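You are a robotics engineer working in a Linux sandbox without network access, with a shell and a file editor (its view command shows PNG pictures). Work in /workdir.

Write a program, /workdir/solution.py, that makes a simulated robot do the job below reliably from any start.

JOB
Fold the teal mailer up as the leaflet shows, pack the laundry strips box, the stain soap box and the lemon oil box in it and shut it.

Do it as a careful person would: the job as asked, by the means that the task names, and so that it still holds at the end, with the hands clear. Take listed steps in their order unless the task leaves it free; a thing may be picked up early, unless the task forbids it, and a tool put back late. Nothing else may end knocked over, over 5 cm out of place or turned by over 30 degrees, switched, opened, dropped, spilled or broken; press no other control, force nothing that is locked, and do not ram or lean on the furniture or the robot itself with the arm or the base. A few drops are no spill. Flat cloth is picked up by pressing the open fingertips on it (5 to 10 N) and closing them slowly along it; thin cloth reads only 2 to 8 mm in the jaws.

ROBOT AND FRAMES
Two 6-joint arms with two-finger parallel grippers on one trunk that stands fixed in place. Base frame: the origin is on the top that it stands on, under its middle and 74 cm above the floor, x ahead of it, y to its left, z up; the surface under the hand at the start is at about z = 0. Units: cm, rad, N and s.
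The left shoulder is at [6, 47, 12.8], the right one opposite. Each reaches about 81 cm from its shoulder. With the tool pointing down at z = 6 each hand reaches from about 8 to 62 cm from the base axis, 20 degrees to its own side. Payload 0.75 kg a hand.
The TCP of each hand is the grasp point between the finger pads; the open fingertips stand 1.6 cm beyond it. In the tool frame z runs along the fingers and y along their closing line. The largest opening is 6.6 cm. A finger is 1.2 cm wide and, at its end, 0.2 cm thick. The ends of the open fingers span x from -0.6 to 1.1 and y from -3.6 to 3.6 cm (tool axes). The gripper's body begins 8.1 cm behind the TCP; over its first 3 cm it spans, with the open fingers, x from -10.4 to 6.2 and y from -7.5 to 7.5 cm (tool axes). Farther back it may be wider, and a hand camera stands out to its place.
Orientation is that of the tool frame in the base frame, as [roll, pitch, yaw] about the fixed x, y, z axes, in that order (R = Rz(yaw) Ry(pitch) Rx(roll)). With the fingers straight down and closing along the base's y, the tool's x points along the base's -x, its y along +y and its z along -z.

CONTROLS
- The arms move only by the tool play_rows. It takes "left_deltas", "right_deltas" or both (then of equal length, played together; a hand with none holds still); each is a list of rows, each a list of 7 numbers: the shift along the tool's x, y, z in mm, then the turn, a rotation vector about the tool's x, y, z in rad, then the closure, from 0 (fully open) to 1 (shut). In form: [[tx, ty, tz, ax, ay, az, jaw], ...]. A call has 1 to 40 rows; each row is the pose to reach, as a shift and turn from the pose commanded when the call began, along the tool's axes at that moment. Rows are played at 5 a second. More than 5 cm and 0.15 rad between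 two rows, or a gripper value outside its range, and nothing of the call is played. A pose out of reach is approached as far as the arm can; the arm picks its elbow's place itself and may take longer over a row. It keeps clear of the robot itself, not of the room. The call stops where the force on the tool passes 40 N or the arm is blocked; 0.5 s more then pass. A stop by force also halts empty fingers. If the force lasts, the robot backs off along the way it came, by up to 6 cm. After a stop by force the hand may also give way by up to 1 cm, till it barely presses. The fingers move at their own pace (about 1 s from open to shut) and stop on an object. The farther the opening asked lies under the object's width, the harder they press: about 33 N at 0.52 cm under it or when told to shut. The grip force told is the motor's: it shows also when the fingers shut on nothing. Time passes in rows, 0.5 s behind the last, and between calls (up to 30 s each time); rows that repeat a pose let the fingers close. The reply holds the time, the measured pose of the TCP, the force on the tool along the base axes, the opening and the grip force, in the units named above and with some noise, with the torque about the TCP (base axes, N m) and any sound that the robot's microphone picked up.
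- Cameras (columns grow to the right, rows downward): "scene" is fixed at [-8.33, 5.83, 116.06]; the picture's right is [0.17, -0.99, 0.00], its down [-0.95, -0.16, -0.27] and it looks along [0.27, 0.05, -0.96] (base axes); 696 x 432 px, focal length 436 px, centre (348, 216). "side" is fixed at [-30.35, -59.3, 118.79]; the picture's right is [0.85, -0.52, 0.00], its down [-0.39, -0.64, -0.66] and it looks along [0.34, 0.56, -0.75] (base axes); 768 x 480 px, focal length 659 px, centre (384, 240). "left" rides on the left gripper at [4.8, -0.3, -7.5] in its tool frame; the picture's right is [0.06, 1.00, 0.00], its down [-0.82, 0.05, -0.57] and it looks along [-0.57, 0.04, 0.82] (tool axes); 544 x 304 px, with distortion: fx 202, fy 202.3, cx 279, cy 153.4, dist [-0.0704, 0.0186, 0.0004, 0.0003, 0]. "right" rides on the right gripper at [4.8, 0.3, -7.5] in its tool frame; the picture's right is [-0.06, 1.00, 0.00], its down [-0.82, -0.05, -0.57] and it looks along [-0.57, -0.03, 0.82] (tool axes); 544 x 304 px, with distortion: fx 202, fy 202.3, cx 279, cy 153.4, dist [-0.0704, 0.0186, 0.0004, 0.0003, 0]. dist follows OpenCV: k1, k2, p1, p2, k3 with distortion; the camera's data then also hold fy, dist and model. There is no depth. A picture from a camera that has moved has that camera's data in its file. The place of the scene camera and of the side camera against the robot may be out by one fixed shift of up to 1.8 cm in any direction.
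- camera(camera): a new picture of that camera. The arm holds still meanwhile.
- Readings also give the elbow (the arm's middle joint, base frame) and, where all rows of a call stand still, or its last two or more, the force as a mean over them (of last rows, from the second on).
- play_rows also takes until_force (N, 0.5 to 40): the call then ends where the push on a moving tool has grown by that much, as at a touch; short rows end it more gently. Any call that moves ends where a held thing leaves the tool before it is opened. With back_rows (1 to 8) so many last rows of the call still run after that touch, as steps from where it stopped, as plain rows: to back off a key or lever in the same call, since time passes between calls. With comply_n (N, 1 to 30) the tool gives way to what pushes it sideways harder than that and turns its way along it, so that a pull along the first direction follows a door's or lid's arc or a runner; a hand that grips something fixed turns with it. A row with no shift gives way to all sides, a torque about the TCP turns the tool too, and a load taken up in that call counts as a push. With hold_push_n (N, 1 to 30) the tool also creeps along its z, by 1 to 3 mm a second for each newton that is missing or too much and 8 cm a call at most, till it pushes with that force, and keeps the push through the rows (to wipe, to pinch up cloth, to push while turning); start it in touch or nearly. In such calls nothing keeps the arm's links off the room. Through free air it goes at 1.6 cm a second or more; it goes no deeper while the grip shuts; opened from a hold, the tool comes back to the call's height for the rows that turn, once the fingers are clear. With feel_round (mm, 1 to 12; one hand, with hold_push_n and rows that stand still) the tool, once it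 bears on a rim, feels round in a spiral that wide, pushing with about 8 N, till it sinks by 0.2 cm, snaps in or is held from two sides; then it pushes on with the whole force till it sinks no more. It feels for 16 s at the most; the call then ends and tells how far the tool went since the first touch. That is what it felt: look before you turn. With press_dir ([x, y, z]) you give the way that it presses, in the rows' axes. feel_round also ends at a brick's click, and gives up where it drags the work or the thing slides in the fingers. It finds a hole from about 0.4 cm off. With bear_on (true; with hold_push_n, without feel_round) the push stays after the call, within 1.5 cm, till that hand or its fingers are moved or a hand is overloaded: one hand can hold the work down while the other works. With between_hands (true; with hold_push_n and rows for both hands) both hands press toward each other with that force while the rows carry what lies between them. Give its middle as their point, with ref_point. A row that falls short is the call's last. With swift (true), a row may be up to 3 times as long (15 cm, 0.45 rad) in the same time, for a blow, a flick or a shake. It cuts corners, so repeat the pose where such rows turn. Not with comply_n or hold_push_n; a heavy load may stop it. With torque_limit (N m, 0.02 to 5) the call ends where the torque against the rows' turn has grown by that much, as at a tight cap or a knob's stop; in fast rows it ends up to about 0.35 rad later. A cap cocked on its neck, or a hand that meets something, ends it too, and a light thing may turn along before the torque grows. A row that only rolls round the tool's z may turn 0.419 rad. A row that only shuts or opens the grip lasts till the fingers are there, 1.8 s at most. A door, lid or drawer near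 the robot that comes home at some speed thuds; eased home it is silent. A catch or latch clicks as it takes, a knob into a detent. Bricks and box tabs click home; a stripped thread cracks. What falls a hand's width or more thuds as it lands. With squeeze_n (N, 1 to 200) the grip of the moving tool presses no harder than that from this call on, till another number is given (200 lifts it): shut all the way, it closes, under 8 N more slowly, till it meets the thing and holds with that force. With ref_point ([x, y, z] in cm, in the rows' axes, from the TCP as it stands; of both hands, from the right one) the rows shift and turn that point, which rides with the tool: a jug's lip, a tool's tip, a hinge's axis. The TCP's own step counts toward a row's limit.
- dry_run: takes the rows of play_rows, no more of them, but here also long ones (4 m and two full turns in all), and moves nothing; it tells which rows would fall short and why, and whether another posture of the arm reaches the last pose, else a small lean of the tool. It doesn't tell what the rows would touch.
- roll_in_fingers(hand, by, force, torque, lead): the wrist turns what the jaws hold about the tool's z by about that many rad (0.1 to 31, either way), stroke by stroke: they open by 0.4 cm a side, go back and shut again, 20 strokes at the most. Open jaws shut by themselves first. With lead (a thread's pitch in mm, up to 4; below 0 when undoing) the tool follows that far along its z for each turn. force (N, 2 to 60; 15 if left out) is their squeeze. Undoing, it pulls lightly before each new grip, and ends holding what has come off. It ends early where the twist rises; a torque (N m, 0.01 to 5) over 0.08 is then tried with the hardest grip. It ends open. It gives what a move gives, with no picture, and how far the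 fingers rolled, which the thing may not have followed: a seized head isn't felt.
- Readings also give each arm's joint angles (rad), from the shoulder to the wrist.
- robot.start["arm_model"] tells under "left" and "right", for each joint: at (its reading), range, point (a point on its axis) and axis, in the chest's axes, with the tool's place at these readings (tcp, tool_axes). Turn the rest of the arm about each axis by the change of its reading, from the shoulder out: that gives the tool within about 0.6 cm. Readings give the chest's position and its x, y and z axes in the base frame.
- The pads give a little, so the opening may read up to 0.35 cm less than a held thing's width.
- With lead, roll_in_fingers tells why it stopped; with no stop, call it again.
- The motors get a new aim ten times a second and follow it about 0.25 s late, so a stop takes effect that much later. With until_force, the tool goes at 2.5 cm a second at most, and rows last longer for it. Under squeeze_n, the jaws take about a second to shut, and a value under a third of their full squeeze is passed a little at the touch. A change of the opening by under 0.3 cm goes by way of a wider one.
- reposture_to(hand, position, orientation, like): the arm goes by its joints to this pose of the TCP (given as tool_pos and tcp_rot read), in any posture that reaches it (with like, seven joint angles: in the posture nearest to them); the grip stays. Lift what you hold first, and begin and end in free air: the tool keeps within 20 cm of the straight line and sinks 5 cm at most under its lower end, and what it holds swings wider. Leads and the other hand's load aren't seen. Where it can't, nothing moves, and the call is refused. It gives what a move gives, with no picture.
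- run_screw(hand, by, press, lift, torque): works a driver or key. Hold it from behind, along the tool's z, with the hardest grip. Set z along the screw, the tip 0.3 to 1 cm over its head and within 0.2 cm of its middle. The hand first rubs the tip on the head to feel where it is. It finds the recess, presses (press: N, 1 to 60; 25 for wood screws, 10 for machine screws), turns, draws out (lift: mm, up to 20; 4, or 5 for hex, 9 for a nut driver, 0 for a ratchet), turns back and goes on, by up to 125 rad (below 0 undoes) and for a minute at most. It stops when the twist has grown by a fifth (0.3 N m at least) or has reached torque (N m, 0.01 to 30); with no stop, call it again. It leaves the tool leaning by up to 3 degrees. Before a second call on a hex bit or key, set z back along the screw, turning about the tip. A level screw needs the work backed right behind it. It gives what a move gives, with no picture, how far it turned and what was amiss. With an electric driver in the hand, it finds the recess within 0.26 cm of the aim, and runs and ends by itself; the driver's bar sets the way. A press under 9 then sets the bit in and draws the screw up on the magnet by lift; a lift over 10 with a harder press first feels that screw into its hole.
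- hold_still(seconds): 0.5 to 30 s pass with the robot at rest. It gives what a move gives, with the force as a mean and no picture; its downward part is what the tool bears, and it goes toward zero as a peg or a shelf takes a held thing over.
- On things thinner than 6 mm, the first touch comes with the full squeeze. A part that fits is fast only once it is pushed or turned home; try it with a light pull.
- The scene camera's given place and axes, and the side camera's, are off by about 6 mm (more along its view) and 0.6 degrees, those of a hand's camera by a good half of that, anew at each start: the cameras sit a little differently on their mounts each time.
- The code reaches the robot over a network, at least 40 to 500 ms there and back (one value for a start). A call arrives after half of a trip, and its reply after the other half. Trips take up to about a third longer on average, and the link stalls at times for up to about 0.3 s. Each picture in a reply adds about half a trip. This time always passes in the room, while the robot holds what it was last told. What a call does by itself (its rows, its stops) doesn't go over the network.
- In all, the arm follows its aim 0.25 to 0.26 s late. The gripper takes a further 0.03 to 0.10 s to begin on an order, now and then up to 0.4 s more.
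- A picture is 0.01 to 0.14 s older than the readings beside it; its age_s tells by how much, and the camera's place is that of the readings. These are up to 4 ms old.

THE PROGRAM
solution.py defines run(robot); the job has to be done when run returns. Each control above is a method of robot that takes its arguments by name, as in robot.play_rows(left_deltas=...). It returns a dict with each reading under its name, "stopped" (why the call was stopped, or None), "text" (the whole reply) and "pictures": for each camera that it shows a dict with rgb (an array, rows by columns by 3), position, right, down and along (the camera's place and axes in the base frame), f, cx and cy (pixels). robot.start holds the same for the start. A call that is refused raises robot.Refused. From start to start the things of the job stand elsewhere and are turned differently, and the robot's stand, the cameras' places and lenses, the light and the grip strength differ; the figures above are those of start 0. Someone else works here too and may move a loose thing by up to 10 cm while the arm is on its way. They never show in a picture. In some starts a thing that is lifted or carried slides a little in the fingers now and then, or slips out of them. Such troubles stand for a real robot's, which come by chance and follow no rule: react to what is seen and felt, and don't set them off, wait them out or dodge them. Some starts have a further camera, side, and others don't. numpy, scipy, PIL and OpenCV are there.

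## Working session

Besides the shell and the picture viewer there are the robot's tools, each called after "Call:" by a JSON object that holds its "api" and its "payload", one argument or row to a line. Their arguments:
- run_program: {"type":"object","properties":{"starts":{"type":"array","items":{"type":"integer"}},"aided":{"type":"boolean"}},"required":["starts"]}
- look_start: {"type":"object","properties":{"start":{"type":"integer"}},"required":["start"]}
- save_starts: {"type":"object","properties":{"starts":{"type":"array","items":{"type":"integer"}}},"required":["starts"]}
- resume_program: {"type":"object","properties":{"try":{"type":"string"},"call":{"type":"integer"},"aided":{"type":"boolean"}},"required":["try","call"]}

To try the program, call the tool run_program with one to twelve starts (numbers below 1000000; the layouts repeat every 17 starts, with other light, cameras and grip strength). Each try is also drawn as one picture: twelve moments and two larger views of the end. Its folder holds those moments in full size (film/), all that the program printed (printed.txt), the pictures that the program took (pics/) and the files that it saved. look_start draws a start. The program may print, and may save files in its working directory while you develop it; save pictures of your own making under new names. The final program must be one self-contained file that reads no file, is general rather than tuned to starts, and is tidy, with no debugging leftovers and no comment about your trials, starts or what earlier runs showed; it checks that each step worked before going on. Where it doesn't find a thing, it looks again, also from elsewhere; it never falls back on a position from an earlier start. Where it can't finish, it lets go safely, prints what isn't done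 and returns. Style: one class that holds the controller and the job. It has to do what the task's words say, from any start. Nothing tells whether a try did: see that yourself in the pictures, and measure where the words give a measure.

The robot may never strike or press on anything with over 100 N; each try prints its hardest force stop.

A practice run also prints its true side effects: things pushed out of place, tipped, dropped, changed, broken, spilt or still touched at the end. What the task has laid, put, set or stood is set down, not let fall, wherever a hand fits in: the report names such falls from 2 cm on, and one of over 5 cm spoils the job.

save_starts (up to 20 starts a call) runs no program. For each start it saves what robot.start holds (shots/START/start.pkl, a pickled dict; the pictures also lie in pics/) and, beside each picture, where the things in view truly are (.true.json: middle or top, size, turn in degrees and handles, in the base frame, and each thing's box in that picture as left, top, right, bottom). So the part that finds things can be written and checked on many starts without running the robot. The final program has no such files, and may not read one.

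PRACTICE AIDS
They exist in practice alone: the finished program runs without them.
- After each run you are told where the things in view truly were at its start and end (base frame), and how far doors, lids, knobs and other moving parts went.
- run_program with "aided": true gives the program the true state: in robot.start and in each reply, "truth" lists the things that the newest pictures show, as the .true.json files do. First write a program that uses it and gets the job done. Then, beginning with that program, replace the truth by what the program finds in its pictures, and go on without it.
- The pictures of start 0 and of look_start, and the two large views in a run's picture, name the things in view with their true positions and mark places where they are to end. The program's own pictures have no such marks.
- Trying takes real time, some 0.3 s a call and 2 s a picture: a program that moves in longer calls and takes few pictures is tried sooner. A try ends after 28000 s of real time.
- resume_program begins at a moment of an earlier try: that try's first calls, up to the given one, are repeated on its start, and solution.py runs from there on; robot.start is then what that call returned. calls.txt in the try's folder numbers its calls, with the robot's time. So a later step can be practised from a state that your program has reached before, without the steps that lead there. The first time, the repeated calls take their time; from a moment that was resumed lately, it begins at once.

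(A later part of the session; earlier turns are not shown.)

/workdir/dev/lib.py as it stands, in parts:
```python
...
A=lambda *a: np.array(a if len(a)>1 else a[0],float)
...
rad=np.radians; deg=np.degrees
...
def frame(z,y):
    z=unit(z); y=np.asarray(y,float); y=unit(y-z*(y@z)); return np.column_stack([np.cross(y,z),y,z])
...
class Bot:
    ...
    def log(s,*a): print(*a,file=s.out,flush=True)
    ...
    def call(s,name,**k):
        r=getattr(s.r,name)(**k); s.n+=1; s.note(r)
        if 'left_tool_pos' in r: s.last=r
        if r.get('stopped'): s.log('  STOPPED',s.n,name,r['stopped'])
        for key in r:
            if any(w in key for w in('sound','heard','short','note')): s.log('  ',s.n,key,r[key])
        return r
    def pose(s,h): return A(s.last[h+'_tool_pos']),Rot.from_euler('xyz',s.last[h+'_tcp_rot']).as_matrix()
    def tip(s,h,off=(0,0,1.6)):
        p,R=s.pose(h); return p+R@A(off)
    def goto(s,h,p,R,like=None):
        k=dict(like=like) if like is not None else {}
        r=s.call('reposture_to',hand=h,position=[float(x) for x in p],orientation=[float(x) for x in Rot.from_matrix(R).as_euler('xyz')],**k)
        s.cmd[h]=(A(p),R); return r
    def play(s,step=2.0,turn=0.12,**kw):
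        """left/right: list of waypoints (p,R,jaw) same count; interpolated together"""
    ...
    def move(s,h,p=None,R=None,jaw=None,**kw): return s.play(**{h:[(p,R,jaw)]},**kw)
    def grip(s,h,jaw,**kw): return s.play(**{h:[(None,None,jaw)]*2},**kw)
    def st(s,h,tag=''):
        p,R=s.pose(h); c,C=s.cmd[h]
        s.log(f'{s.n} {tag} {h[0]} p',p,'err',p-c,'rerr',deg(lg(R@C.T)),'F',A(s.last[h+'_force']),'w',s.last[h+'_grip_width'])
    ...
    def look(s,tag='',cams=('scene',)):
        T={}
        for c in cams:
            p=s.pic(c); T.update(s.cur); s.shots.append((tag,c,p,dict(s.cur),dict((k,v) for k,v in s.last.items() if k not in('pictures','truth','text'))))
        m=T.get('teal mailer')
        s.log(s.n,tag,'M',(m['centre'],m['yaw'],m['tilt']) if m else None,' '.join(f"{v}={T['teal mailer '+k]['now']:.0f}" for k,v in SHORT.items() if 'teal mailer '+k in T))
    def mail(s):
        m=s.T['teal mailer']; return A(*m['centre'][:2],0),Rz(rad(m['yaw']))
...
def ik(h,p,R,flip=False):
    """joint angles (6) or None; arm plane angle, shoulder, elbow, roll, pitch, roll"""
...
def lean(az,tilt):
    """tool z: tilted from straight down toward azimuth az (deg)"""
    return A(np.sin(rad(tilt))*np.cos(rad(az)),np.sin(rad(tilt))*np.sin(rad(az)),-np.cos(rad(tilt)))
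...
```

View /workdir/tmp/v.png

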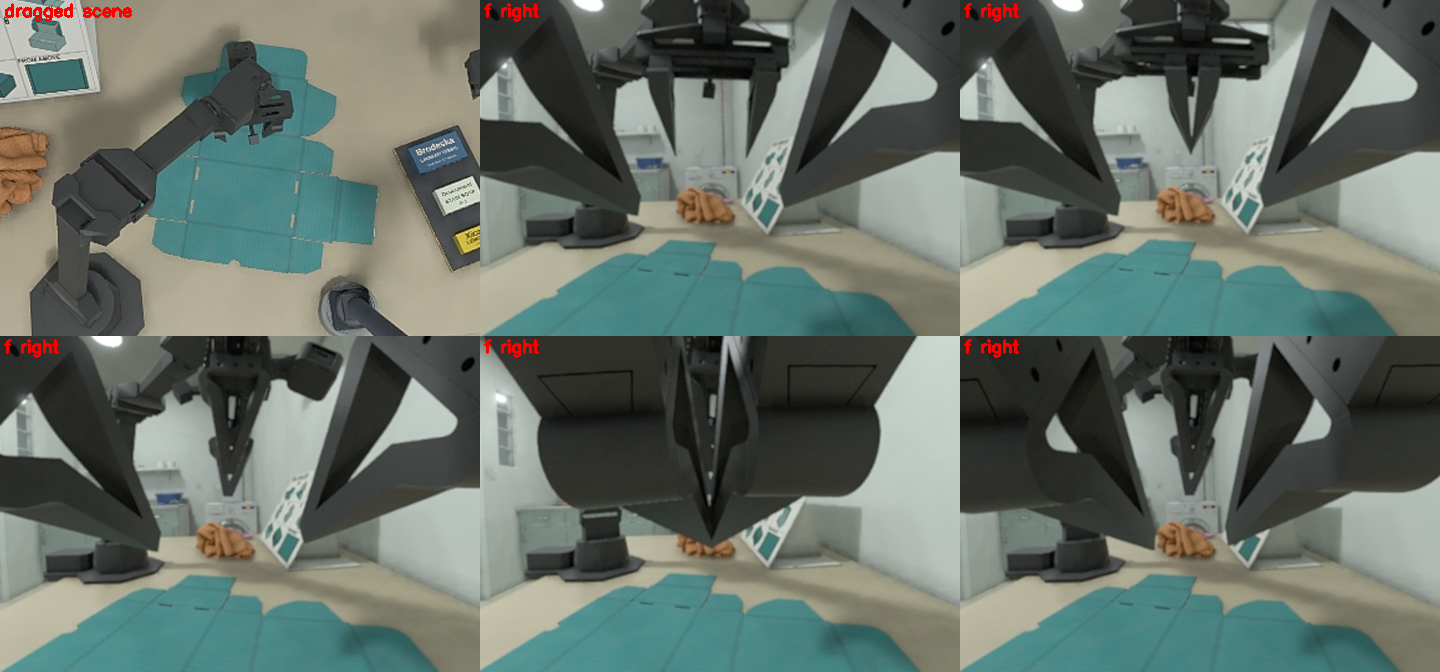

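```bash
cd /workdir; cat > tmp/f.py <<'E'
import sys; sys.path.insert(0,'dev')
from lib import *
S=pickle.load(open('runs/005_start2/shots.pkl','rb'))
def proj(p,X):
    d=np.atleast_2d(X)-p['position']; x=d@p['right']/(d@p['along']); y=d@p['down']/(d@p['along'])
    if 'dist' in p:
        k1,k2,p1,p2,_=p['dist']; r=x*x+y*y; g=1+k1*r+k2*r*r; x,y=x*g+2*p1*x*y+p2*(r+2*x*x),y*g+p1*(r+2*y*y)+2*p2*x*y
    return np.stack([p['cx']+p['f']*x,p['cy']+p.get('fy',p['f'])*y],-1)
T=[]
for i,ax,off in((1,1,0),(2,1,0),(3,0,-3.4)):
    _,_,p,_,l=S[i]; P=A(l['left_tool_pos']); R=Rot.from_euler('xyz',l['left_tcp_rot']).as_matrix()
    g=np.mgrid[0:480,0:480]/30.; z=g[0]-12; a=g[1]-8
    X=np.zeros((480,480,3)); X[...,2]=z; X[...,ax]=a; X[...,1-ax]=off
    uv=proj(p,P+X.reshape(-1,3)@R.T).reshape(480,480,2).astype(np.float32)
    im=cv2.remap(p['rgb'],uv[...,0],uv[...,1],cv2.INTER_CUBIC); im=(255*(im[:,:,::-1]/255.)**0.6).astype(np.uint8).copy()
    for k in range(0,480,30):
        for j in range(0,480,30): cv2.circle(im,(k,j),1,(0,0,255) if (k==240 or j==360) else (0,255,255),-1)
    T.append(im)
cv2.imwrite('tmp/a.png',np.hstack(T))
E
python3 tmp/f.py
cat > dev/exp.py <<'E'
from lib import *
def go(b):
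    b.look('s')
    c,M=b.mail(); W=lambda *a:c+M@A(*a)
    # right hand holds base
    z=lean(75,22); Rr=frame(z,M@A(0,1,0)*-1)
    b.goto('right',W(7,0,12),Rr); b.grip('right',1)
    b.move('right',W(7,0,0.3)-1.6*z+A(0,0,1.2)); b.touch('right',6); b.st('right')
    b.move('right',b.pose('right')[0]+A(0,0,-0.5)); b.st('right')
    # left hand scoops left wall
    z=M@lean(0,45); Rl=frame(z,M@A(0,0,1))
    for sg in(1,-1):
        R=frame(z,sg*M@A(0,0,1)); b.log(ik('left',W(-27,0,5),R))
    b.goto('left',W(-27,0,12),Rl); b.st('left')
    off=A(0,-3.4,1.6)
    P=lambda u,v,w:W(u,v,w)-Rl@off
    b.servo('left',P(-26.5,0,1.0)); b.touch('left',4); b.st('left'); b.log(M.T@(b.tip('left',off)-c))
    b.look('down',('left',))
    b.move('left',b.pose('left')[0]+A(0,0,-0.1)); 
    for i in range(6):
        b.move('left',b.cmd['left'][0]+M@A(0.5,0,0),step=0.3); b.st('left'); b.log(M.T@(b.tip('left',off)-c))
        b.look('push',('left',))
    for i in range(4):
        b.move('left',b.cmd['left'][0]+M@A(0.1,0,0.6),step=0.3); b.st('left'); b.log(M.T@(b.tip('left',off)-c))
        b.look('lift',('left',))
    b.look('end')
E
```

```text
(no output)
```

Call:
{"api": "resume_program", "payload": {
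  "try": "005_start2",
  "call": 7,
  "aided": true
}}

```text
start 2: the program ran to its end; ended at 40 s after 34 calls; force stops 0; side effects: sample box is still touched; sample box left inner is still touched; picture: runs/006_start2/film.png
truly, at the start (base frame, cm): teal mailer middle [10.8, 20.3, 0.2], turned -111.0 degrees; laundry strips box middle [27.7, -22.1, 1.7], turned -76.0 degrees; teal mailer inside top [11.2, 20.2, 0.3], turned -111.0 degrees; stain soap box middle [18.9, -24.3, 1.8], turned -76.0 degrees; lemon oil box middle [10.7, -26.4, 1.8], turned -76.0 degrees; teal mailer tuck flap middle [38.0, 9.8, 0.2], turned to -0.0 degrees (shut 90.0, open 0.0); teal mailer lid middle [29.2, 13.2, 0.2], turned to -0.0 degrees (shut 90.0, open 0.0); teal mailer right lid wing middle [25.0, 2.1, 0.2], turned to 0.0 degrees (shut 90.0, open 0.0); teal mailer left lid wing middle [33.6, 24.2, 0.2], turned to 0.0 degrees (shut 90.0, open 0.0); teal mailer back wall middle [20.1, 16.7, 0.2], turned to -0.0 degrees (shut 90.0, open 0.0); small black board middle [19.2, -24.3, 0.5], turned -76.0 degrees; teal mailer right back ear middle [15.3, 4.8, 0.2], turned to 0.0 degrees (shut 90.0, open 0.0); teal mailer left back ear middle [24.6, 28.8, 0.2], turned to 0.0 degrees (shut 90.0, open 0.0); teal mailer right outer wall middle [5.8, 7.4, 0.2], turned to 0.0 degrees (shut 90.0, open 0.0); teal mailer left outer wall middle [15.9, 33.3, 0.2], turned to 0.0 degrees (shut 90.0, open 0.0); teal mailer right wall top middle [4.4, 3.8, 0.2], turned to 0.0 degrees (shut 90.0, open 0.0)
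truly, at the end (base frame, cm): teal mailer middle [23.8, 13.4, 0.2], turned -103.0 degrees; laundry strips box middle [27.7, -22.1, 1.7], turned -76.0 degrees; teal mailer inside top [24.2, 13.3, 0.3], turned -103.0 degrees; stain soap box middle [18.9, -24.3, 1.8], turned -76.0 degrees; lemon oil box middle [10.7, -26.4, 1.8], turned -76.0 degrees; teal mailer left inner wall middle [28.8, 34.3, 1.4], turned to 2.5 degrees (shut 90.0, open 0.0); teal mailer left wall top middle [27.9, 30.7, 0.8], turned to 2.8 degrees (shut 90.0, open 0.0); teal mailer right outer wall middle [20.6, -0.1, 0.2], turned to 0.0 degrees (shut 90.0, open 0.0); teal mailer front wall middle [14.1, 15.7, 0.2], turned to 0.0 degrees (shut 90.0, open 0.0); teal mailer left outer wall middle [27.0, 26.9, 0.4], turned to 4.6 degrees (shut 90.0, open 0.0); teal mailer back wall middle [33.5, 11.1, 0.2], turned to 0.0 degrees (shut 90.0, open 0.0); teal mailer right front ear middle [11.2, 3.2, 0.2], turned to 0.0 degrees (shut 90.0, open 0.0); teal mailer right wall top middle [19.7, -3.9, 0.2], turned to 0.0 degrees (shut 90.0, open 0.0); teal mailer right back ear middle [30.4, -1.4, 0.2], turned to 0.1 degrees (shut 90.0, open 0.0); teal mailer left back ear middle [36.3, 23.7, 0.2], turned to 0.1 degrees (shut 90.0, open 0.0); teal mailer left front ear middle [17.2, 28.2, 0.2], turned to 0.0 degrees (shut 90.0, open 0.0)
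truly, parts that move: teal mailer tuck flap turns from 90 (shut) to 0 (open) degrees: -0 at the start, -0 to -0 on the way, 0 at the end; teal mailer lid turns from 90 (shut) to 0 (open) degrees: -0 at the start, -0 to -0 on the way, -0 at the end; teal mailer right lid wing turns from 90 (shut) to 0 (open) degrees: 0 at the start, 0 to 0.1 on the way, 0.1 at the end; teal mailer left lid wing turns from 90 (shut) to 0 (open) degrees: 0 at the start, 0 to 0.2 on the way, 0.2 at the end; teal mailer back wall turns from 90 (shut) to 0 (open) degrees: -0 at the start, -0 to -0 on the way, 0 at the end; teal mailer right back ear turns from 90 (shut) to 0 (open) degrees: 0 at the start, 0 to 0.1 on the way, 0.1 at the end; teal mailer left back ear turns from 90 (shut) to 0 (open) degrees: 0 at the start, 0 to 0.1 on the way, 0.1 at the end; teal mailer right outer wall turns from 90 (shut) to 0 (open) degrees: 0 at the start, 0 to 0 on the way, 0 at the end
```

```bash
cd /workdir; python3 dev/view.py -s 70 -n 4 -w 360 -i 1:
```

```text
/workdir/runs/006_start2
1 s M ([24.2, 15.4, 0.2], -104.0, 0) Ro=0 Lt=0 Lo=-0 F=0 B=-0 Lid=0 Tk=0 eRB=0 eLB=0 wR=0 wL=0
  STOPPED 5 play_rows stopped in row 6 (right hand): the force on the tool changed by as much as was asked; the commanded pose now lies on the row's line, as far along as the tool got
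5  r p [22.32  8.1   1.96] err [0. 0. 0.] rerr [0. 0. 0.] F [-0.5 -1.   1.2] w 0.0
6  r p [22.33  8.17  1.97] err [0.01 0.07 0.51] rerr [ 0.14 -0.14  0.07] F [0.  0.9 0.7] w 0.0
[ 0.29  0.13  2.3  -0.69  1.27 -2.2 ]
[ 0.29  0.13  2.3  -0.69  1.27  0.94]
7  l p [30.73 41.7  11.44] err [-0.    0.1  -0.56] rerr [ 0.13  0.56 -0.61] F [ 4.1  1.4 -1.7] w 6.61
  STOPPED 11 play_rows stopped in row 8 (left hand): the force on the tool changed by as much as was asked; the commanded pose now lies on the row's line, as far along as the tool got
11  l p [30.56 39.97  3.08] err [0. 0. 0.] rerr [0. 0. 0.] F [0.1 0.7 3.6] w 6.55
[-26.65   0.21  -0.46]
12 down M ([24.2, 15.6, 0.2], -105.0, 0) Ri=0 Rt=0 Ro=0 Li=0 Lt=0 Lo=-0 F=0 B=0 eRF=0 eRB=0 eLB=0
14  l p [30.57 39.93  3.08] err [0.13 0.45 0.1 ] rerr [0.08 0.1  0.52] F [1.1 6.  6.1] w 6.59
[-26.61   0.21  -0.46]
15 push M ([24.2, 15.6, 0.2], -105.0, 0) Ri=0 Rt=0 Ro=0 Li=0 Lt=0 Lo=-0 F=0 B=0 eRF=0 eRB=0 eLB=0
16  l p [30.6  39.88  3.08] err [0.28 0.88 0.1 ] rerr [0.31 0.05 1.43] F [0.9 9.2 6.9] w 6.6
[-26.59   0.23  -0.45]
17 push M ([24.2, 15.6, 0.2], -105.0, 0) Ri=0 Rt=0 Ro=0 Li=0 Lt=0 Lo=-0 F=0 B=0 eRF=0 eRB=0 eLB=0
18  l p [30.45 39.28  3.09] err [0.25 0.77 0.11] rerr [ 0.28 -0.07  1.32] F [2.8 8.5 5.7] w 6.61
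[-25.97   0.24  -0.44]
19 push M ([24.2, 15.6, 0.2], -105.0, 0) Ri=0 Rt=0 Ro=0 Li=0 Lt=0 Lo=-0 F=0 B=0 eRF=0 eRB=0 eLB=0
20  l p [30.29 38.72  3.11] err [0.21 0.69 0.13] rerr [ 0.28 -0.07  0.92] F [3.1 5.7 3.3] w 6.61
[-25.39   0.23  -0.42]
21 push M ([24.2, 15.4, 0.2], -105.0, 0) Ri=0 Rt=0 Ro=0 Li=-0 Lt=0 Lo=0 F=0 B=0 eRF=0 eRB=0 eLB=0
22  l p [30.22 38.18  3.08] err [0.26 0.64 0.1 ] rerr [ 0.25 -0.18  1.03] F [2.2 6.5 4.8] w 6.6
[-24.85   0.29  -0.45]
23 push M ([24.1, 14.8, 0.2], -105.0, 0) Ri=0 Rt=0 Ro=0 Li=-0 Lt=0 Lo=0 F=0 B=-0 eRF=0 eRB=0 eLB=0
24  l p [30.15 37.79  3.1 ] err [0.32 0.73 0.12] rerr [ 0.29 -0.25  1.03] F [4.1 6.9 0.9] w 6.61
[-24.45   0.32  -0.43]
25 push M ([24.1, 14.4, 0.2], -105.0, 0) Rt=0 Ro=0 Li=-0 Lt=0 Lo=0 F=0 B=-0 eRF=0 eLF=0 eRB=0 eLB=0
26  l p [29.86 37.2   3.39] err [ 0.05  0.24 -0.19] rerr [0.19 0.07 0.34] F [ 2.8  0.8 -2.1] w 6.61
[-23.8    0.18  -0.14]
27 lift M ([24.0, 13.8, 0.2], -104.0, 0) Rt=0 Ro=0 Li=0 Lt=0 Lo=1 F=0 B=-0 eRF=0 eLF=0 eRB=0 eLB=0
28  l p [29.76 37.07  3.98] err [-0.03  0.2  -0.2 ] rerr [0.17 0.2  0.34] F [ 3.1  2.6 -2.5] w 6.61
[-23.65   0.11   0.45]
29 lift M ([23.9, 13.7, 0.2], -104.0, 0) Rt=0 Ro=0 Li=1 Lt=1 Lo=2 F=0 B=0 eRF=0 eLF=0 eRB=0 eLB=0
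30  l p [29.61 36.95  4.6 ] err [-0.15  0.18 -0.18] rerr [0.1  0.39 0.4 ] F [ 1.   1.9 -2.8] w 6.61
[-23.49  -0.02   1.06]
31 lift M ([23.9, 13.6, 0.2], -104.0, 0) Rt=0 Ro=0 Li=2 Lt=2 Lo=4 F=0 B=0 eRF=0 eLF=0 eRB=0 eLB=0
32  l p [29.45 36.76  5.06] err [-0.29  0.09 -0.32] rerr [0.08 0.81 0.4 ] F [-0.5  1.3 -3. ] w 6.61
[-23.26  -0.15   1.52]
33 lift M ([23.8, 13.4, 0.2], -103.0, 0) Rt=0 Ro=0 Li=2 Lt=3 Lo=5 F=0 B=0 eRF=0 eLF=0 eRB=0 eLB=0
34 end M ([23.8, 13.4, 0.2], -103.0, 0) Rt=0 Ro=0 Li=2 Lt=3 Lo=5 F=0 B=0 eRF=0 eLF=0 eRB=0 eLB=0
```

View /workdir/tmp/v.png

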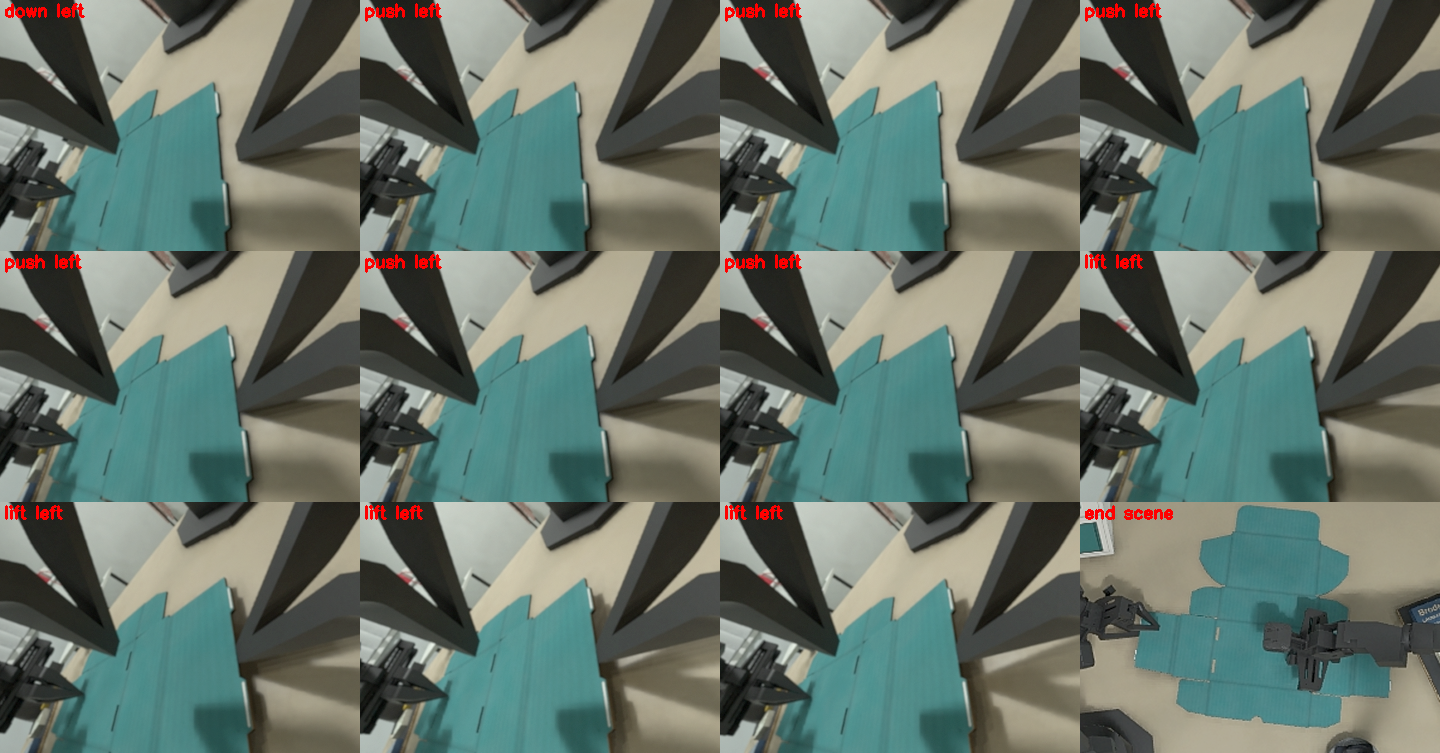

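View /workdir/tmp/a.png

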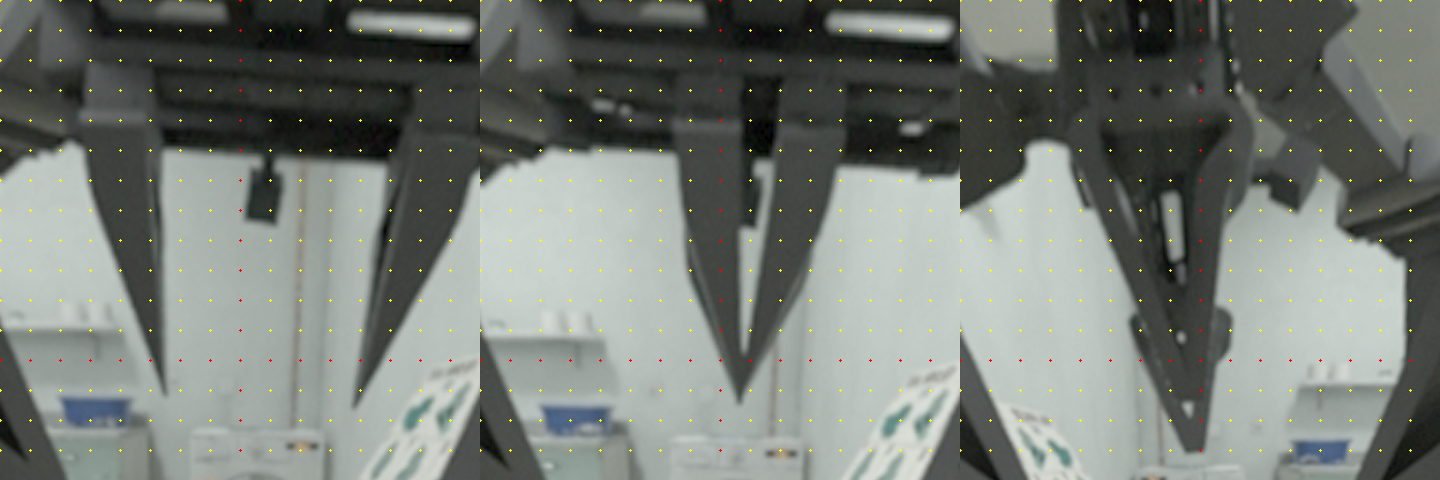

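```bash
cd /workdir; cat >> dev/lib.py <<'E'
def _press(s,h,f=10,n=6,bear=True):
    R=s.cmd[h][1]
    r=s.play(**{h:[(None,None)]*n},hold_push_n=f,press_dir=[float(x) for x in R.T@A(0,0,-1)],**(dict(bear_on=True) if bear else {}))
    s.cmd[h]=(s.pose(h)[0],R); return r
Bot.press=_press
E
cat > dev/exp.py <<'E'
from lib import *
def go(b):
    b.look('s')
    c,M=b.mail(); W=lambda *a:c+M@A(*a)
    z=lean(75,22); Rr=frame(z,M@A(0,1,0)*-1)
    b.goto('right',W(6,0,12),Rr); b.grip('right',1)
    b.move('right',W(6,0,0.3)-1.6*z+A(0,0,0.5)); r=b.press('right',10); b.st('right'); b.log([l for l in r['text'].split('\n') if not l.startswith(('left_','right_','chest'))])
    z=M@lean(0,45); Rl=frame(z,M@A(0,0,1))
    b.goto('left',W(-27,0,12),Rl)
    off=A(0,-3.4,1.6)
    P=lambda u,v,w:W(u,v,w)-Rl@off
    tp=lambda: M.T@(b.tip('left',off)-c)
    b.servo('left',P(-26.5,0,1.0)); b.touch('left',4)
    b.move('left',P(-24.3,0,-0.5),step=0.3); b.st('left'); b.log(tp()); b.look('push',('left',))
    for th in(10,20,30,45,60):
        r=14.0-th/60*0.8
        b.move('left',P(-10.33-r*np.cos(rad(th)),0,-0.3+r*np.sin(rad(th))),step=0.5); b.st('left'); b.log(tp())
        b.look(f'lift{th}',('left','scene') if th in(30,60) else('left',))
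    b.move('left',b.cmd['left'][0]+M@A(-3,0,5)); b.move('left',b.cmd['left'][0]+M@A(-6,0,0))
    b.look('rel',('left','scene'))
    b.call('hold_still',seconds=10)
    b.look('rel10',('scene',)); b.st('right')
E
```

```text
(no output)
```

Call:
{"api": "resume_program", "payload": {
  "try": "005_start2",
  "call": 7,
  "aided": true
}}

```text
start 2: the program ran to its end; ended at 52 s after 31 calls; force stops 0; side effects: sample box is still touched; picture: runs/007_start2/film.png
truly, at the start (base frame, cm): teal mailer middle [10.8, 20.3, 0.2], turned -111.0 degrees; laundry strips box middle [27.7, -22.1, 1.7], turned -76.0 degrees; teal mailer inside top [11.2, 20.2, 0.3], turned -111.0 degrees; stain soap box middle [18.9, -24.3, 1.8], turned -76.0 degrees; lemon oil box middle [10.7, -26.4, 1.8], turned -76.0 degrees; teal mailer tuck flap middle [38.0, 9.8, 0.2], turned to -0.0 degrees (shut 90.0, open 0.0); teal mailer lid middle [29.2, 13.2, 0.2], turned to -0.0 degrees (shut 90.0, open 0.0); teal mailer right lid wing middle [25.0, 2.1, 0.2], turned to 0.0 degrees (shut 90.0, open 0.0); teal mailer left lid wing middle [33.6, 24.2, 0.2], turned to 0.0 degrees (shut 90.0, open 0.0); teal mailer back wall middle [20.1, 16.7, 0.2], turned to -0.0 degrees (shut 90.0, open 0.0); small black board middle [19.2, -24.3, 0.5], turned -76.0 degrees; teal mailer right back ear middle [15.3, 4.8, 0.2], turned to 0.0 degrees (shut 90.0, open 0.0); teal mailer left back ear middle [24.6, 28.8, 0.2], turned to 0.0 degrees (shut 90.0, open 0.0); teal mailer right outer wall middle [5.8, 7.4, 0.2], turned to 0.0 degrees (shut 90.0, open 0.0); teal mailer left outer wall middle [15.9, 33.3, 0.2], turned to 0.0 degrees (shut 90.0, open 0.0); teal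 mailer right wall top middle [4.4, 3.8, 0.2], turned to 0.0 degrees (shut 90.0, open 0.0)
truly, at the end (base frame, cm): teal mailer middle [24.1, 15.7, 0.2], turned -104.0 degrees; laundry strips box middle [27.7, -22.1, 1.7], turned -76.0 degrees; teal mailer inside top [24.5, 15.6, 0.3], turned -104.0 degrees; stain soap box middle [18.9, -24.3, 1.8], turned -76.0 degrees; lemon oil box middle [10.7, -26.4, 1.8], turned -76.0 degrees; teal mailer right outer wall middle [20.8, 2.1, 0.2], turned to 0.0 degrees (shut 90.0, open 0.0); teal mailer right front ear middle [11.5, 5.5, 0.2], turned to 0.0 degrees (shut 90.0, open 0.0); teal mailer right wall top middle [19.9, -1.6, 0.2], turned to -0.0 degrees (shut 90.0, open 0.0); teal mailer front wall middle [14.4, 18.0, 0.2], turned to 0.0 degrees (shut 90.0, open 0.0); teal mailer right back ear middle [30.6, 0.8, 0.2], turned to 0.1 degrees (shut 90.0, open 0.0); teal mailer back wall middle [33.8, 13.3, 0.2], turned to 0.0 degrees (shut 90.0, open 0.0); teal mailer right inner wall middle [19.0, -5.3, 0.2], turned to -0.0 degrees (shut 90.0, open 0.0); teal mailer left inner wall middle [29.2, 36.6, 0.9], turned to 13.2 degrees (shut 90.0, open 0.0); teal mailer left outer wall middle [27.4, 29.2, 0.2], turned to 0.1 degrees (shut 90.0, open 0.0); teal mailer left wall top middle [28.3, 32.9, 0.2], turned to -1.7 degrees (shut 90.0, open 0.0); teal mailer right lid wing middle [40.5, -0.5, 0.2], turned to 0.1 degrees (shut 90.0, open 0.0)
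truly, parts that move: teal mailer tuck flap turns from 90 (shut) to 0 (open) degrees: -0 at the start, -0 to -0 on the way, 0 at the end; teal mailer lid turns from 90 (shut) to 0 (open) degrees: -0 at the start, -0 to -0 on the way, -0 at the end; teal mailer right lid wing turns from 90 (shut) to 0 (open) degrees: 0 at the start, 0 to 0.1 on the way, 0.1 at the end; teal mailer left lid wing turns from 90 (shut) to 0 (open) degrees: 0 at the start, 0 to 0.2 on the way, 0.2 at the end; teal mailer back wall turns from 90 (shut) to 0 (open) degrees: -0 at the start, -0 to -0 on the way, 0 at the end; teal mailer right back ear turns from 90 (shut) to 0 (open) degrees: 0 at the start, 0 to 0.1 on the way, 0.1 at the end; teal mailer left back ear turns from 90 (shut) to 0 (open) degrees: 0 at the start, 0 to 0.1 on the way, 0.1 at the end; teal mailer right outer wall turns from 90 (shut) to 0 (open) degrees: 0 at the start, 0 to 0 on the way, 0 at the end
```

```bash
cd /workdir; python3 dev/view.py -s 70 -n 4 -w 360 -i 1:
```

```text
/workdir/runs/007_start2
1 s M ([24.2, 15.4, 0.2], -104.0, 0) Ro=0 Lt=0 Lo=-0 F=0 B=-0 Lid=0 Tk=0 eRB=0 eLB=0 wR=0 wL=0
5  r p [22.6   9.1   1.93] err [0. 0. 0.] rerr [ 0.48 -0.23 -0.04] F [-0.7 -2.4 13.3] w 0.0
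['time_s: 19.2', "right joints allow a turn about the tool's z of: [3.142, -2.967]"]
  STOPPED 11 play_rows stopped in row 8 (left hand): the force on the tool changed by as much as was asked; the commanded pose now lies on the row's line, as far along as the tool got
12  l p [30.3  38.97  3.09] err [0.53 1.23 0.05] rerr [ 0.67 -0.16  2.23] F [ 3.  13.2  7.4] w 6.58
[-25.66   0.15  -0.43]
13 push M ([24.3, 15.7, 0.2], -105.0, 0) Ri=0 Rt=0 Ro=0 Li=0 Lt=-0 Lo=-0 F=0 B=0 eRF=0 eRB=0 eLB=0
14  l p [30.06 38.52  5.39] err [ 0.37  1.08 -0.25] rerr [ 0.66 -0.45  2.29] F [ 3.5 10.3 -0.2] w 6.58
[-25.17   0.04   1.87]
15 lift10 M ([24.2, 15.6, 0.2], -104.0, 0) Ri=0 Rt=0 Ro=0 Li=10 Lt=9 Lo=-0 F=0 B=0 eRF=0 eRB=0 eLB=0
16  l p [29.75 37.26  7.76] err [ 0.24  0.55 -0.17] rerr [ 0.28 -0.07  1.49] F [ 3.8  5.2 -0.4] w 6.58
[-23.84   0.05   4.23]
17 lift20 M ([24.2, 15.6, 0.2], -104.0, 0) Ri=0 Rt=0 Ro=0 Li=26 Lt=15 Lo=-0 F=0 B=0 eRF=0 eRB=0 eLB=0
18  l p [29.16 35.93  9.65] err [-0.08  0.31 -0.39] rerr [0.23 0.47 0.69] F [ 2.   2.9 -0.8] w 6.58
[-22.4   -0.21   6.12]
20 lift30 M ([24.1, 15.6, 0.2], -104.0, 0) Ri=0 Rt=0 Ro=0 Li=38 Lt=14 Lo=4 F=0 B=0 eRF=0 eRB=0 eLB=0
21  l p [28.28 33.36 12.25] err [-0.4  -0.02 -0.46] rerr [0.38 1.03 0.11] F [ 0.7  0.  -2.9] w 6.58
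[-19.69  -0.47   8.72]
22 lift45 M ([24.1, 15.6, 0.2], -104.0, 0) Ri=0 Rt=0 Ro=0 Li=13 Lt=-2 Lo=0 F=0 B=0 eRF=0 eRB=0 eLB=0
23  l p [27.51 30.63 14.21] err [-0.48  0.04 -0.46] rerr [ 0.45  1.3  -0.17] F [ 0.4  0.8 -1.2] w 6.58
[-16.86  -0.57  10.68]
25 lift60 M ([24.1, 15.6, 0.2], -104.0, 0) Ri=0 Rt=-0 Ro=0 Li=13 Lt=-2 Lo=0 F=0 B=0 eRF=0 eRB=0 eLB=0
29 rel M ([24.1, 15.6, 0.2], -104.0, 0) Ri=0 Rt=-0 Ro=0 Li=13 Lt=-2 Lo=0 F=0 B=0 eRF=0 eRB=0 wR=0
31 rel10 M ([24.1, 15.7, 0.2], -104.0, 0) Ri=-0 Rt=-0 Ro=0 Li=13 Lt=-2 Lo=0 F=0 B=0 eRF=0 eRB=0 wR=0
31  r p [22.57  9.04  1.94] err [-0.03 -0.06  0.01] rerr [ 0.37 -0.2   0.02] F [-0.3 -3.1 11.3] w 0.0
```

View /workdir/tmp/v.png

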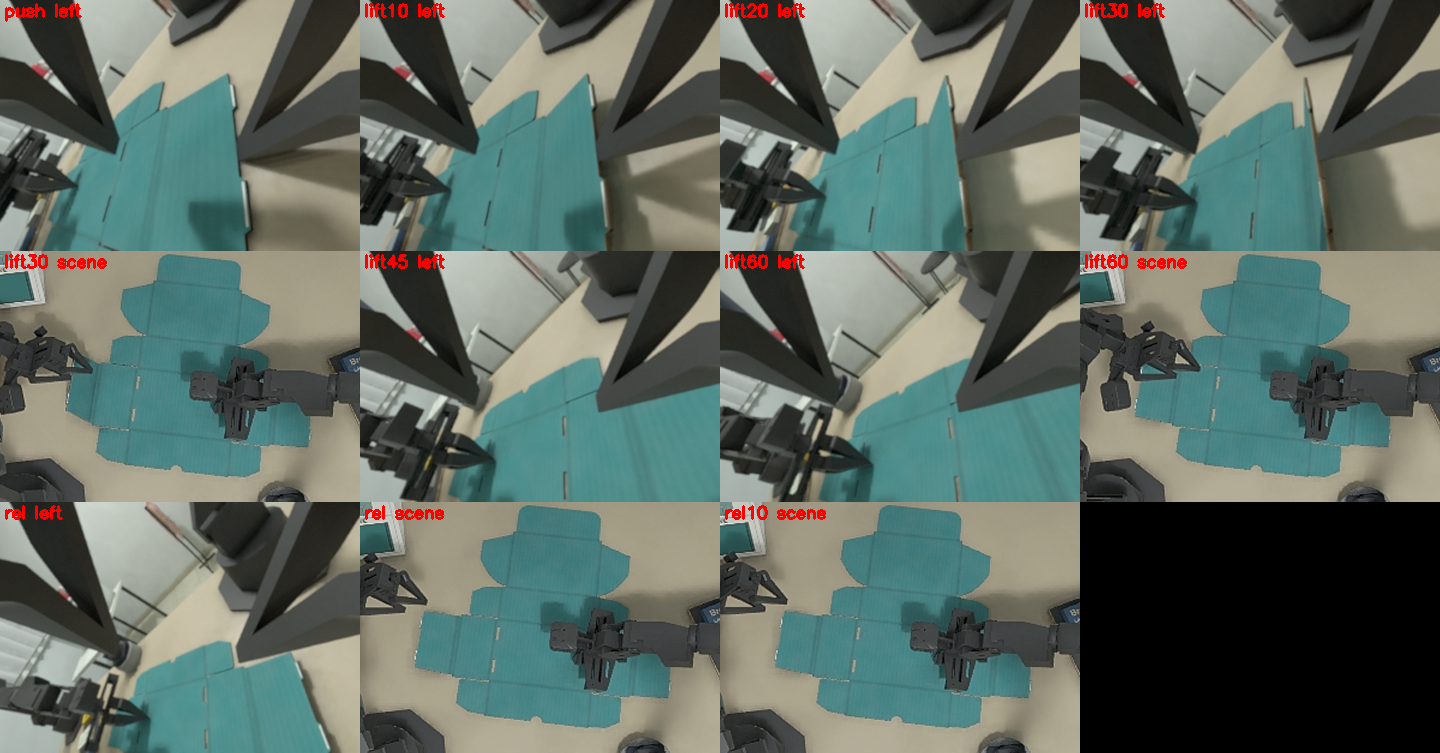

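```bash
cd /workdir; cat > dev/exp.py <<'E'
from lib import *
def go(b):
    b.look('s')
    c,M=b.mail(); W=lambda *a:c+M@A(*a)
    z=lean(75,30); Rr=frame(z,M@A(0,1,0)*-1)
    b.goto('right',W(8,4,12),Rr); b.grip('right',1)
    b.move('right',W(8,4,0.3)-1.6*z+A(0,0,0.5)); r=b.press('right',12); b.st('right')
    z=M@lean(90,35); Rl=frame(z,M@A(0,0,1))
    if abs(ik('left',W(-5,-15,3),Rl)[5])>1.7: Rl=frame(z,-M@A(0,0,1))
    b.goto('left',W(-5,-16,12),Rl); b.grip('left',1)
    off=A(0,0,1.6)
    P=lambda v,w:W(-5,v,w)-Rl@off
    arc=lambda th,r: P(-6.4-r*np.cos(rad(th)),0.15+r*np.sin(rad(th)))
    tp=lambda: M.T@(b.tip('left',off)-c)
    b.servo('left',P(-15,1.0)); b.touch('left',4); b.log(tp()); z0=tp()[2]
    b.move('left',P(-12.8,z0-0.1),step=0.3); b.st('left'); b.log(tp()); b.look('push',('scene',))
    for th in(15,30,45,60,75,90):
        b.move('left',arc(th,6.0)+A(0,0,z0*0),step=0.5); b.st('left'); b.log(tp())
        b.look(f'lift{th}',('scene',))
    b.move('left',arc(40,9));b.look('rel90')
    for top in(105,120,135,150):
        b.play(left=[(arc(20,8),None),(arc(20,5.5),None)]+[(arc(t,5.5),None) for t in range(30,top+1,15)],step=1); b.look(f'at{top}')
        b.play(left=[(arc(t,5.5),None) for t in range(top,29,-15)],step=1); b.look(f'rel{top}')
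E
```

```text
(no output)
```

Call:
{"api": "resume_program", "payload": {
  "try": "005_start2",
  "call": 7,
  "aided": true
}}

```text
start 2: the program ran to its end; ended at 73 s after 41 calls; force stops 0; side effects: sample box is still touched; picture: runs/008_start2/film.png
truly, at the start (base frame, cm): teal mailer middle [10.8, 20.3, 0.2], turned -111.0 degrees; laundry strips box middle [27.7, -22.1, 1.7], turned -76.0 degrees; teal mailer inside top [11.2, 20.2, 0.3], turned -111.0 degrees; stain soap box middle [18.9, -24.3, 1.8], turned -76.0 degrees; lemon oil box middle [10.7, -26.4, 1.8], turned -76.0 degrees; teal mailer tuck flap middle [38.0, 9.8, 0.2], turned to -0.0 degrees (shut 90.0, open 0.0); teal mailer lid middle [29.2, 13.2, 0.2], turned to -0.0 degrees (shut 90.0, open 0.0); teal mailer right lid wing middle [25.0, 2.1, 0.2], turned to 0.0 degrees (shut 90.0, open 0.0); teal mailer left lid wing middle [33.6, 24.2, 0.2], turned to 0.0 degrees (shut 90.0, open 0.0); teal mailer back wall middle [20.1, 16.7, 0.2], turned to -0.0 degrees (shut 90.0, open 0.0); small black board middle [19.2, -24.3, 0.5], turned -76.0 degrees; teal mailer right back ear middle [15.3, 4.8, 0.2], turned to 0.0 degrees (shut 90.0, open 0.0); teal mailer left back ear middle [24.6, 28.8, 0.2], turned to 0.0 degrees (shut 90.0, open 0.0); teal mailer right outer wall middle [5.8, 7.4, 0.2], turned to 0.0 degrees (shut 90.0, open 0.0); teal mailer left outer wall middle [15.9, 33.3, 0.2], turned to 0.0 degrees (shut 90.0, open 0.0); teal mailer right wall top middle [4.4, 3.8, 0.2], turned to 0.0 degrees (shut 90.0, open 0.0)
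truly, at the end (base frame, cm): teal mailer middle [25.8, 16.0, 0.2], turned -112.0 degrees; laundry strips box middle [27.7, -22.1, 1.7], turned -76.0 degrees; teal mailer inside top [26.2, 15.8, 0.3], turned -112.0 degrees; stain soap box middle [18.9, -24.3, 1.8], turned -76.0 degrees; lemon oil box middle [10.7, -26.4, 1.8], turned -76.0 degrees; teal mailer front wall middle [16.6, 19.7, 0.2], turned to 0.0 degrees (shut 90.0, open 0.0); teal mailer right outer wall middle [20.6, 3.1, 0.2], turned to 0.0 degrees (shut 90.0, open 0.0); teal mailer right back ear middle [30.1, 0.4, 0.2], turned to 0.1 degrees (shut 90.0, open 0.0); teal mailer right wall top middle [19.2, -0.5, 0.2], turned to -0.0 degrees (shut 90.0, open 0.0); teal mailer left front ear middle [21.4, 31.6, 0.2], turned to -0.0 degrees (shut 90.0, open 0.0); teal mailer back wall middle [35.0, 12.3, 0.2], turned to 0.0 degrees (shut 90.0, open 0.0); teal mailer right inner wall middle [17.8, -4.1, 0.2], turned to -0.0 degrees (shut 90.0, open 0.0); teal mailer right front ear middle [11.9, 7.7, 0.2], turned to 0.0 degrees (shut 90.0, open 0.0); teal mailer right lid wing middle [39.8, -2.4, 0.2], turned to 0.1 degrees (shut 90.0, open 0.0); teal mailer left outer wall middle [30.9, 28.9, 0.2], turned to -0.0 degrees (shut 90.0, open 0.0); teal mailer lid middle [44.1, 8.7, 0.2], turned to -0.0 degrees (shut 90.0, open 0.0)
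truly, parts that move: teal mailer tuck flap turns from 90 (shut) to 0 (open) degrees: -0 at the start, -0 to -0 on the way, 0 at the end; teal mailer lid turns from 90 (shut) to 0 (open) degrees: -0 at the start, -0 to -0 on the way, -0 at the end; teal mailer right lid wing turns from 90 (shut) to 0 (open) degrees: 0 at the start, 0 to 0.1 on the way, 0.1 at the end; teal mailer left lid wing turns from 90 (shut) to 0 (open) degrees: 0 at the start, 0 to 0.2 on the way, 0.2 at the end; teal mailer back wall turns from 90 (shut) to 0 (open) degrees: -0 at the start, -0 to -0 on the way, 0 at the end; teal mailer right back ear turns from 90 (shut) to 0 (open) degrees: 0 at the start, 0 to 0.1 on the way, 0.1 at the end; teal mailer left back ear turns from 90 (shut) to 0 (open) degrees: 0 at the start, 0 to 0.1 on the way, 0.1 at the end; teal mailer right outer wall turns from 90 (shut) to 0 (open) degrees: 0 at the start, 0 to 0 on the way, 0 at the end
```

```bash
cd /workdir; python3 dev/view.py -s 60 -n 4 -w 360 -i 1:
```

```text
/workdir/runs/008_start2
1 s M ([24.2, 15.4, 0.2], -104.0, 0) Ro=0 Lt=0 Lo=-0 F=0 B=-0 Lid=0 Tk=0 eRB=0 eLB=0 wR=0 wL=0
5  r p [26.01  6.11  1.94] err [0. 0. 0.] rerr [ 0.73 -0.28  0.07] F [-1.8 -3.1 13.6] w 0.0
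  STOPPED 9 play_rows stopped in row 6 (left hand): the force on the tool changed by as much as was asked; the commanded pose now lies on the row's line, as far along as the tool got
[ -4.94 -15.09  -0.29]
10  l p [12.01 23.7   1.06] err [-0.09  0.13  0.14] rerr [-0.1   0.08  0.  ] F [-2.8 -2.4  0.6] w 0.01
[ -5.11 -12.92  -0.25]
11 push M ([25.7, 16.0, 0.2], -111.0, 0) Ri=0 Rt=0 Ro=0 Lo=0 F=0 B=0 Lid=-0 eRF=0 eLF=0 eRB=0 wR=0
12  l p [12.83 24.06  2.74] err [ 0.14  0.64 -0.27] rerr [ 0.74 -0.13 -0.29] F [ 0.2  0.2 -2.5] w 0.01
[ -5.67 -12.21   1.43]
13 lift15 M ([25.8, 16.0, 0.2], -112.0, 0) Ri=0 Rt=0 Ro=0 Lo=0 F=0 B=0 Lid=-0 eRF=0 eLF=0 eRB=0 wR=0
14  l p [13.37 23.86  4.09] err [ 0.1   0.58 -0.37] rerr [ 0.79 -0.14 -0.29] F [ 0.5  1.3 -2.4] w 0.01
[ -5.61 -11.64   2.78]
15 lift30 M ([25.8, 16.0, 0.2], -112.0, 0) Ri=0 Rt=0 Ro=0 Lo=0 F=0 B=0 Lid=-0 eRF=0 eLF=0 eRB=0 wR=0
16  l p [14.31 23.61  5.37] err [ 0.12  0.56 -0.33] rerr [ 0.79 -0.14 -0.17] F [-0.4  0.4 -2.8] w 0.01
[ -5.6  -10.67   4.06]
17 lift45 M ([25.8, 16.0, 0.2], -112.0, 0) Ri=0 Rt=0 Ro=0 Lo=0 F=0 B=0 Lid=-0 eRF=0 eLF=0 eRB=0 wR=0
18  l p [15.45 23.3   6.34] err [ 0.05  0.55 -0.32] rerr [ 0.82 -0.03 -0.06] F [-0.8  0.1 -1.9] w 0.01
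[-5.57 -9.49  5.02]
19 lift60 M ([25.8, 16.0, 0.2], -112.0, 0) Ri=0 Rt=0 Ro=0 Lo=0 F=0 B=0 Lid=-0 eRF=0 eLF=0 eRB=0 wR=0
20  l p [16.85 23.09  6.91] err [ 0.05  0.69 -0.35] rerr [ 1.22 -0.07 -0.11] F [-0.6 -0.1 -1.7] w 0.01
[-5.72 -8.08  5.59]
21 lift75 M ([25.8, 16.0, 0.2], -112.0, 0) Ri=0 Rt=-0 Ro=0 Lt=0 Lo=0 F=0 B=0 eRF=0 eLF=0 eRB=0 wR=0
22  l p [18.17 22.69  7.29] err [-0.14  0.67 -0.17] rerr [0.61 0.32 0.12] F [-0.4  3.1  0. ] w 0.01
[-5.64 -6.71  5.97]
23 lift90 M ([25.8, 16.0, 0.2], -112.0, 0) Ri=0 Rt=-0 Ro=0 Lt=0 Lo=0 F=0 B=0 eRF=0 eLF=0 eRB=0 wR=0
25 rel90 M ([25.8, 16.0, 0.2], -112.0, 0) Ri=0 Rt=-0 Ro=0 Lo=0 F=0 B=0 Lid=-0 eRF=0 eLF=0 eRB=0 wR=0
27 at105 M ([25.8, 16.0, 0.2], -112.0, 0) Ri=-0 Rt=-0 Ro=0 Lt=0 Lo=0 F=0 B=0 eRF=0 eLF=0 eRB=0 wR=0
29 rel105 M ([25.8, 16.0, 0.2], -112.0, 0) Ri=-0 Rt=-0 Ro=0 Lo=-0 F=0 B=0 Lid=-0 eRF=0 eLF=0 eRB=0 wR=0
31 at120 M ([25.8, 16.0, 0.2], -112.0, 0) Ri=-0 Rt=-0 Ro=0 Lt=0 Lo=-0 F=0 B=0 eRF=0 eLF=0 eRB=0 wR=0
33 rel120 M ([25.8, 16.0, 0.2], -112.0, 0) Ri=-0 Rt=-0 Ro=0 Lo=-0 F=0 B=0 Lid=-0 eRF=0 eLF=0 eRB=0 wR=0
35 at135 M ([25.8, 16.0, 0.2], -112.0, 0) Ri=-0 Rt=-0 Ro=0 Lt=0 Lo=-0 F=0 B=0 eRF=0 eLF=0 eRB=0 wR=0
37 rel135 M ([25.8, 16.0, 0.2], -112.0, 0) Ri=-0 Rt=-0 Ro=0 Lo=-0 F=0 B=0 Lid=-0 eRF=0 eLF=-0 eRB=0 wR=0
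39 at150 M ([25.8, 16.0, 0.2], -112.0, 0) Ri=-0 Rt=-0 Ro=0 Lt=-0 Lo=-0 F=0 B=0 eRF=0 eLF=-0 eRB=0 eLB=0
41 rel150 M ([25.8, 16.0, 0.2], -112.0, 0) Ri=-0 Rt=-0 Ro=0 Lo=-0 F=0 B=0 Lid=-0 eRF=0 eLF=-0 eRB=0 wR=0
```

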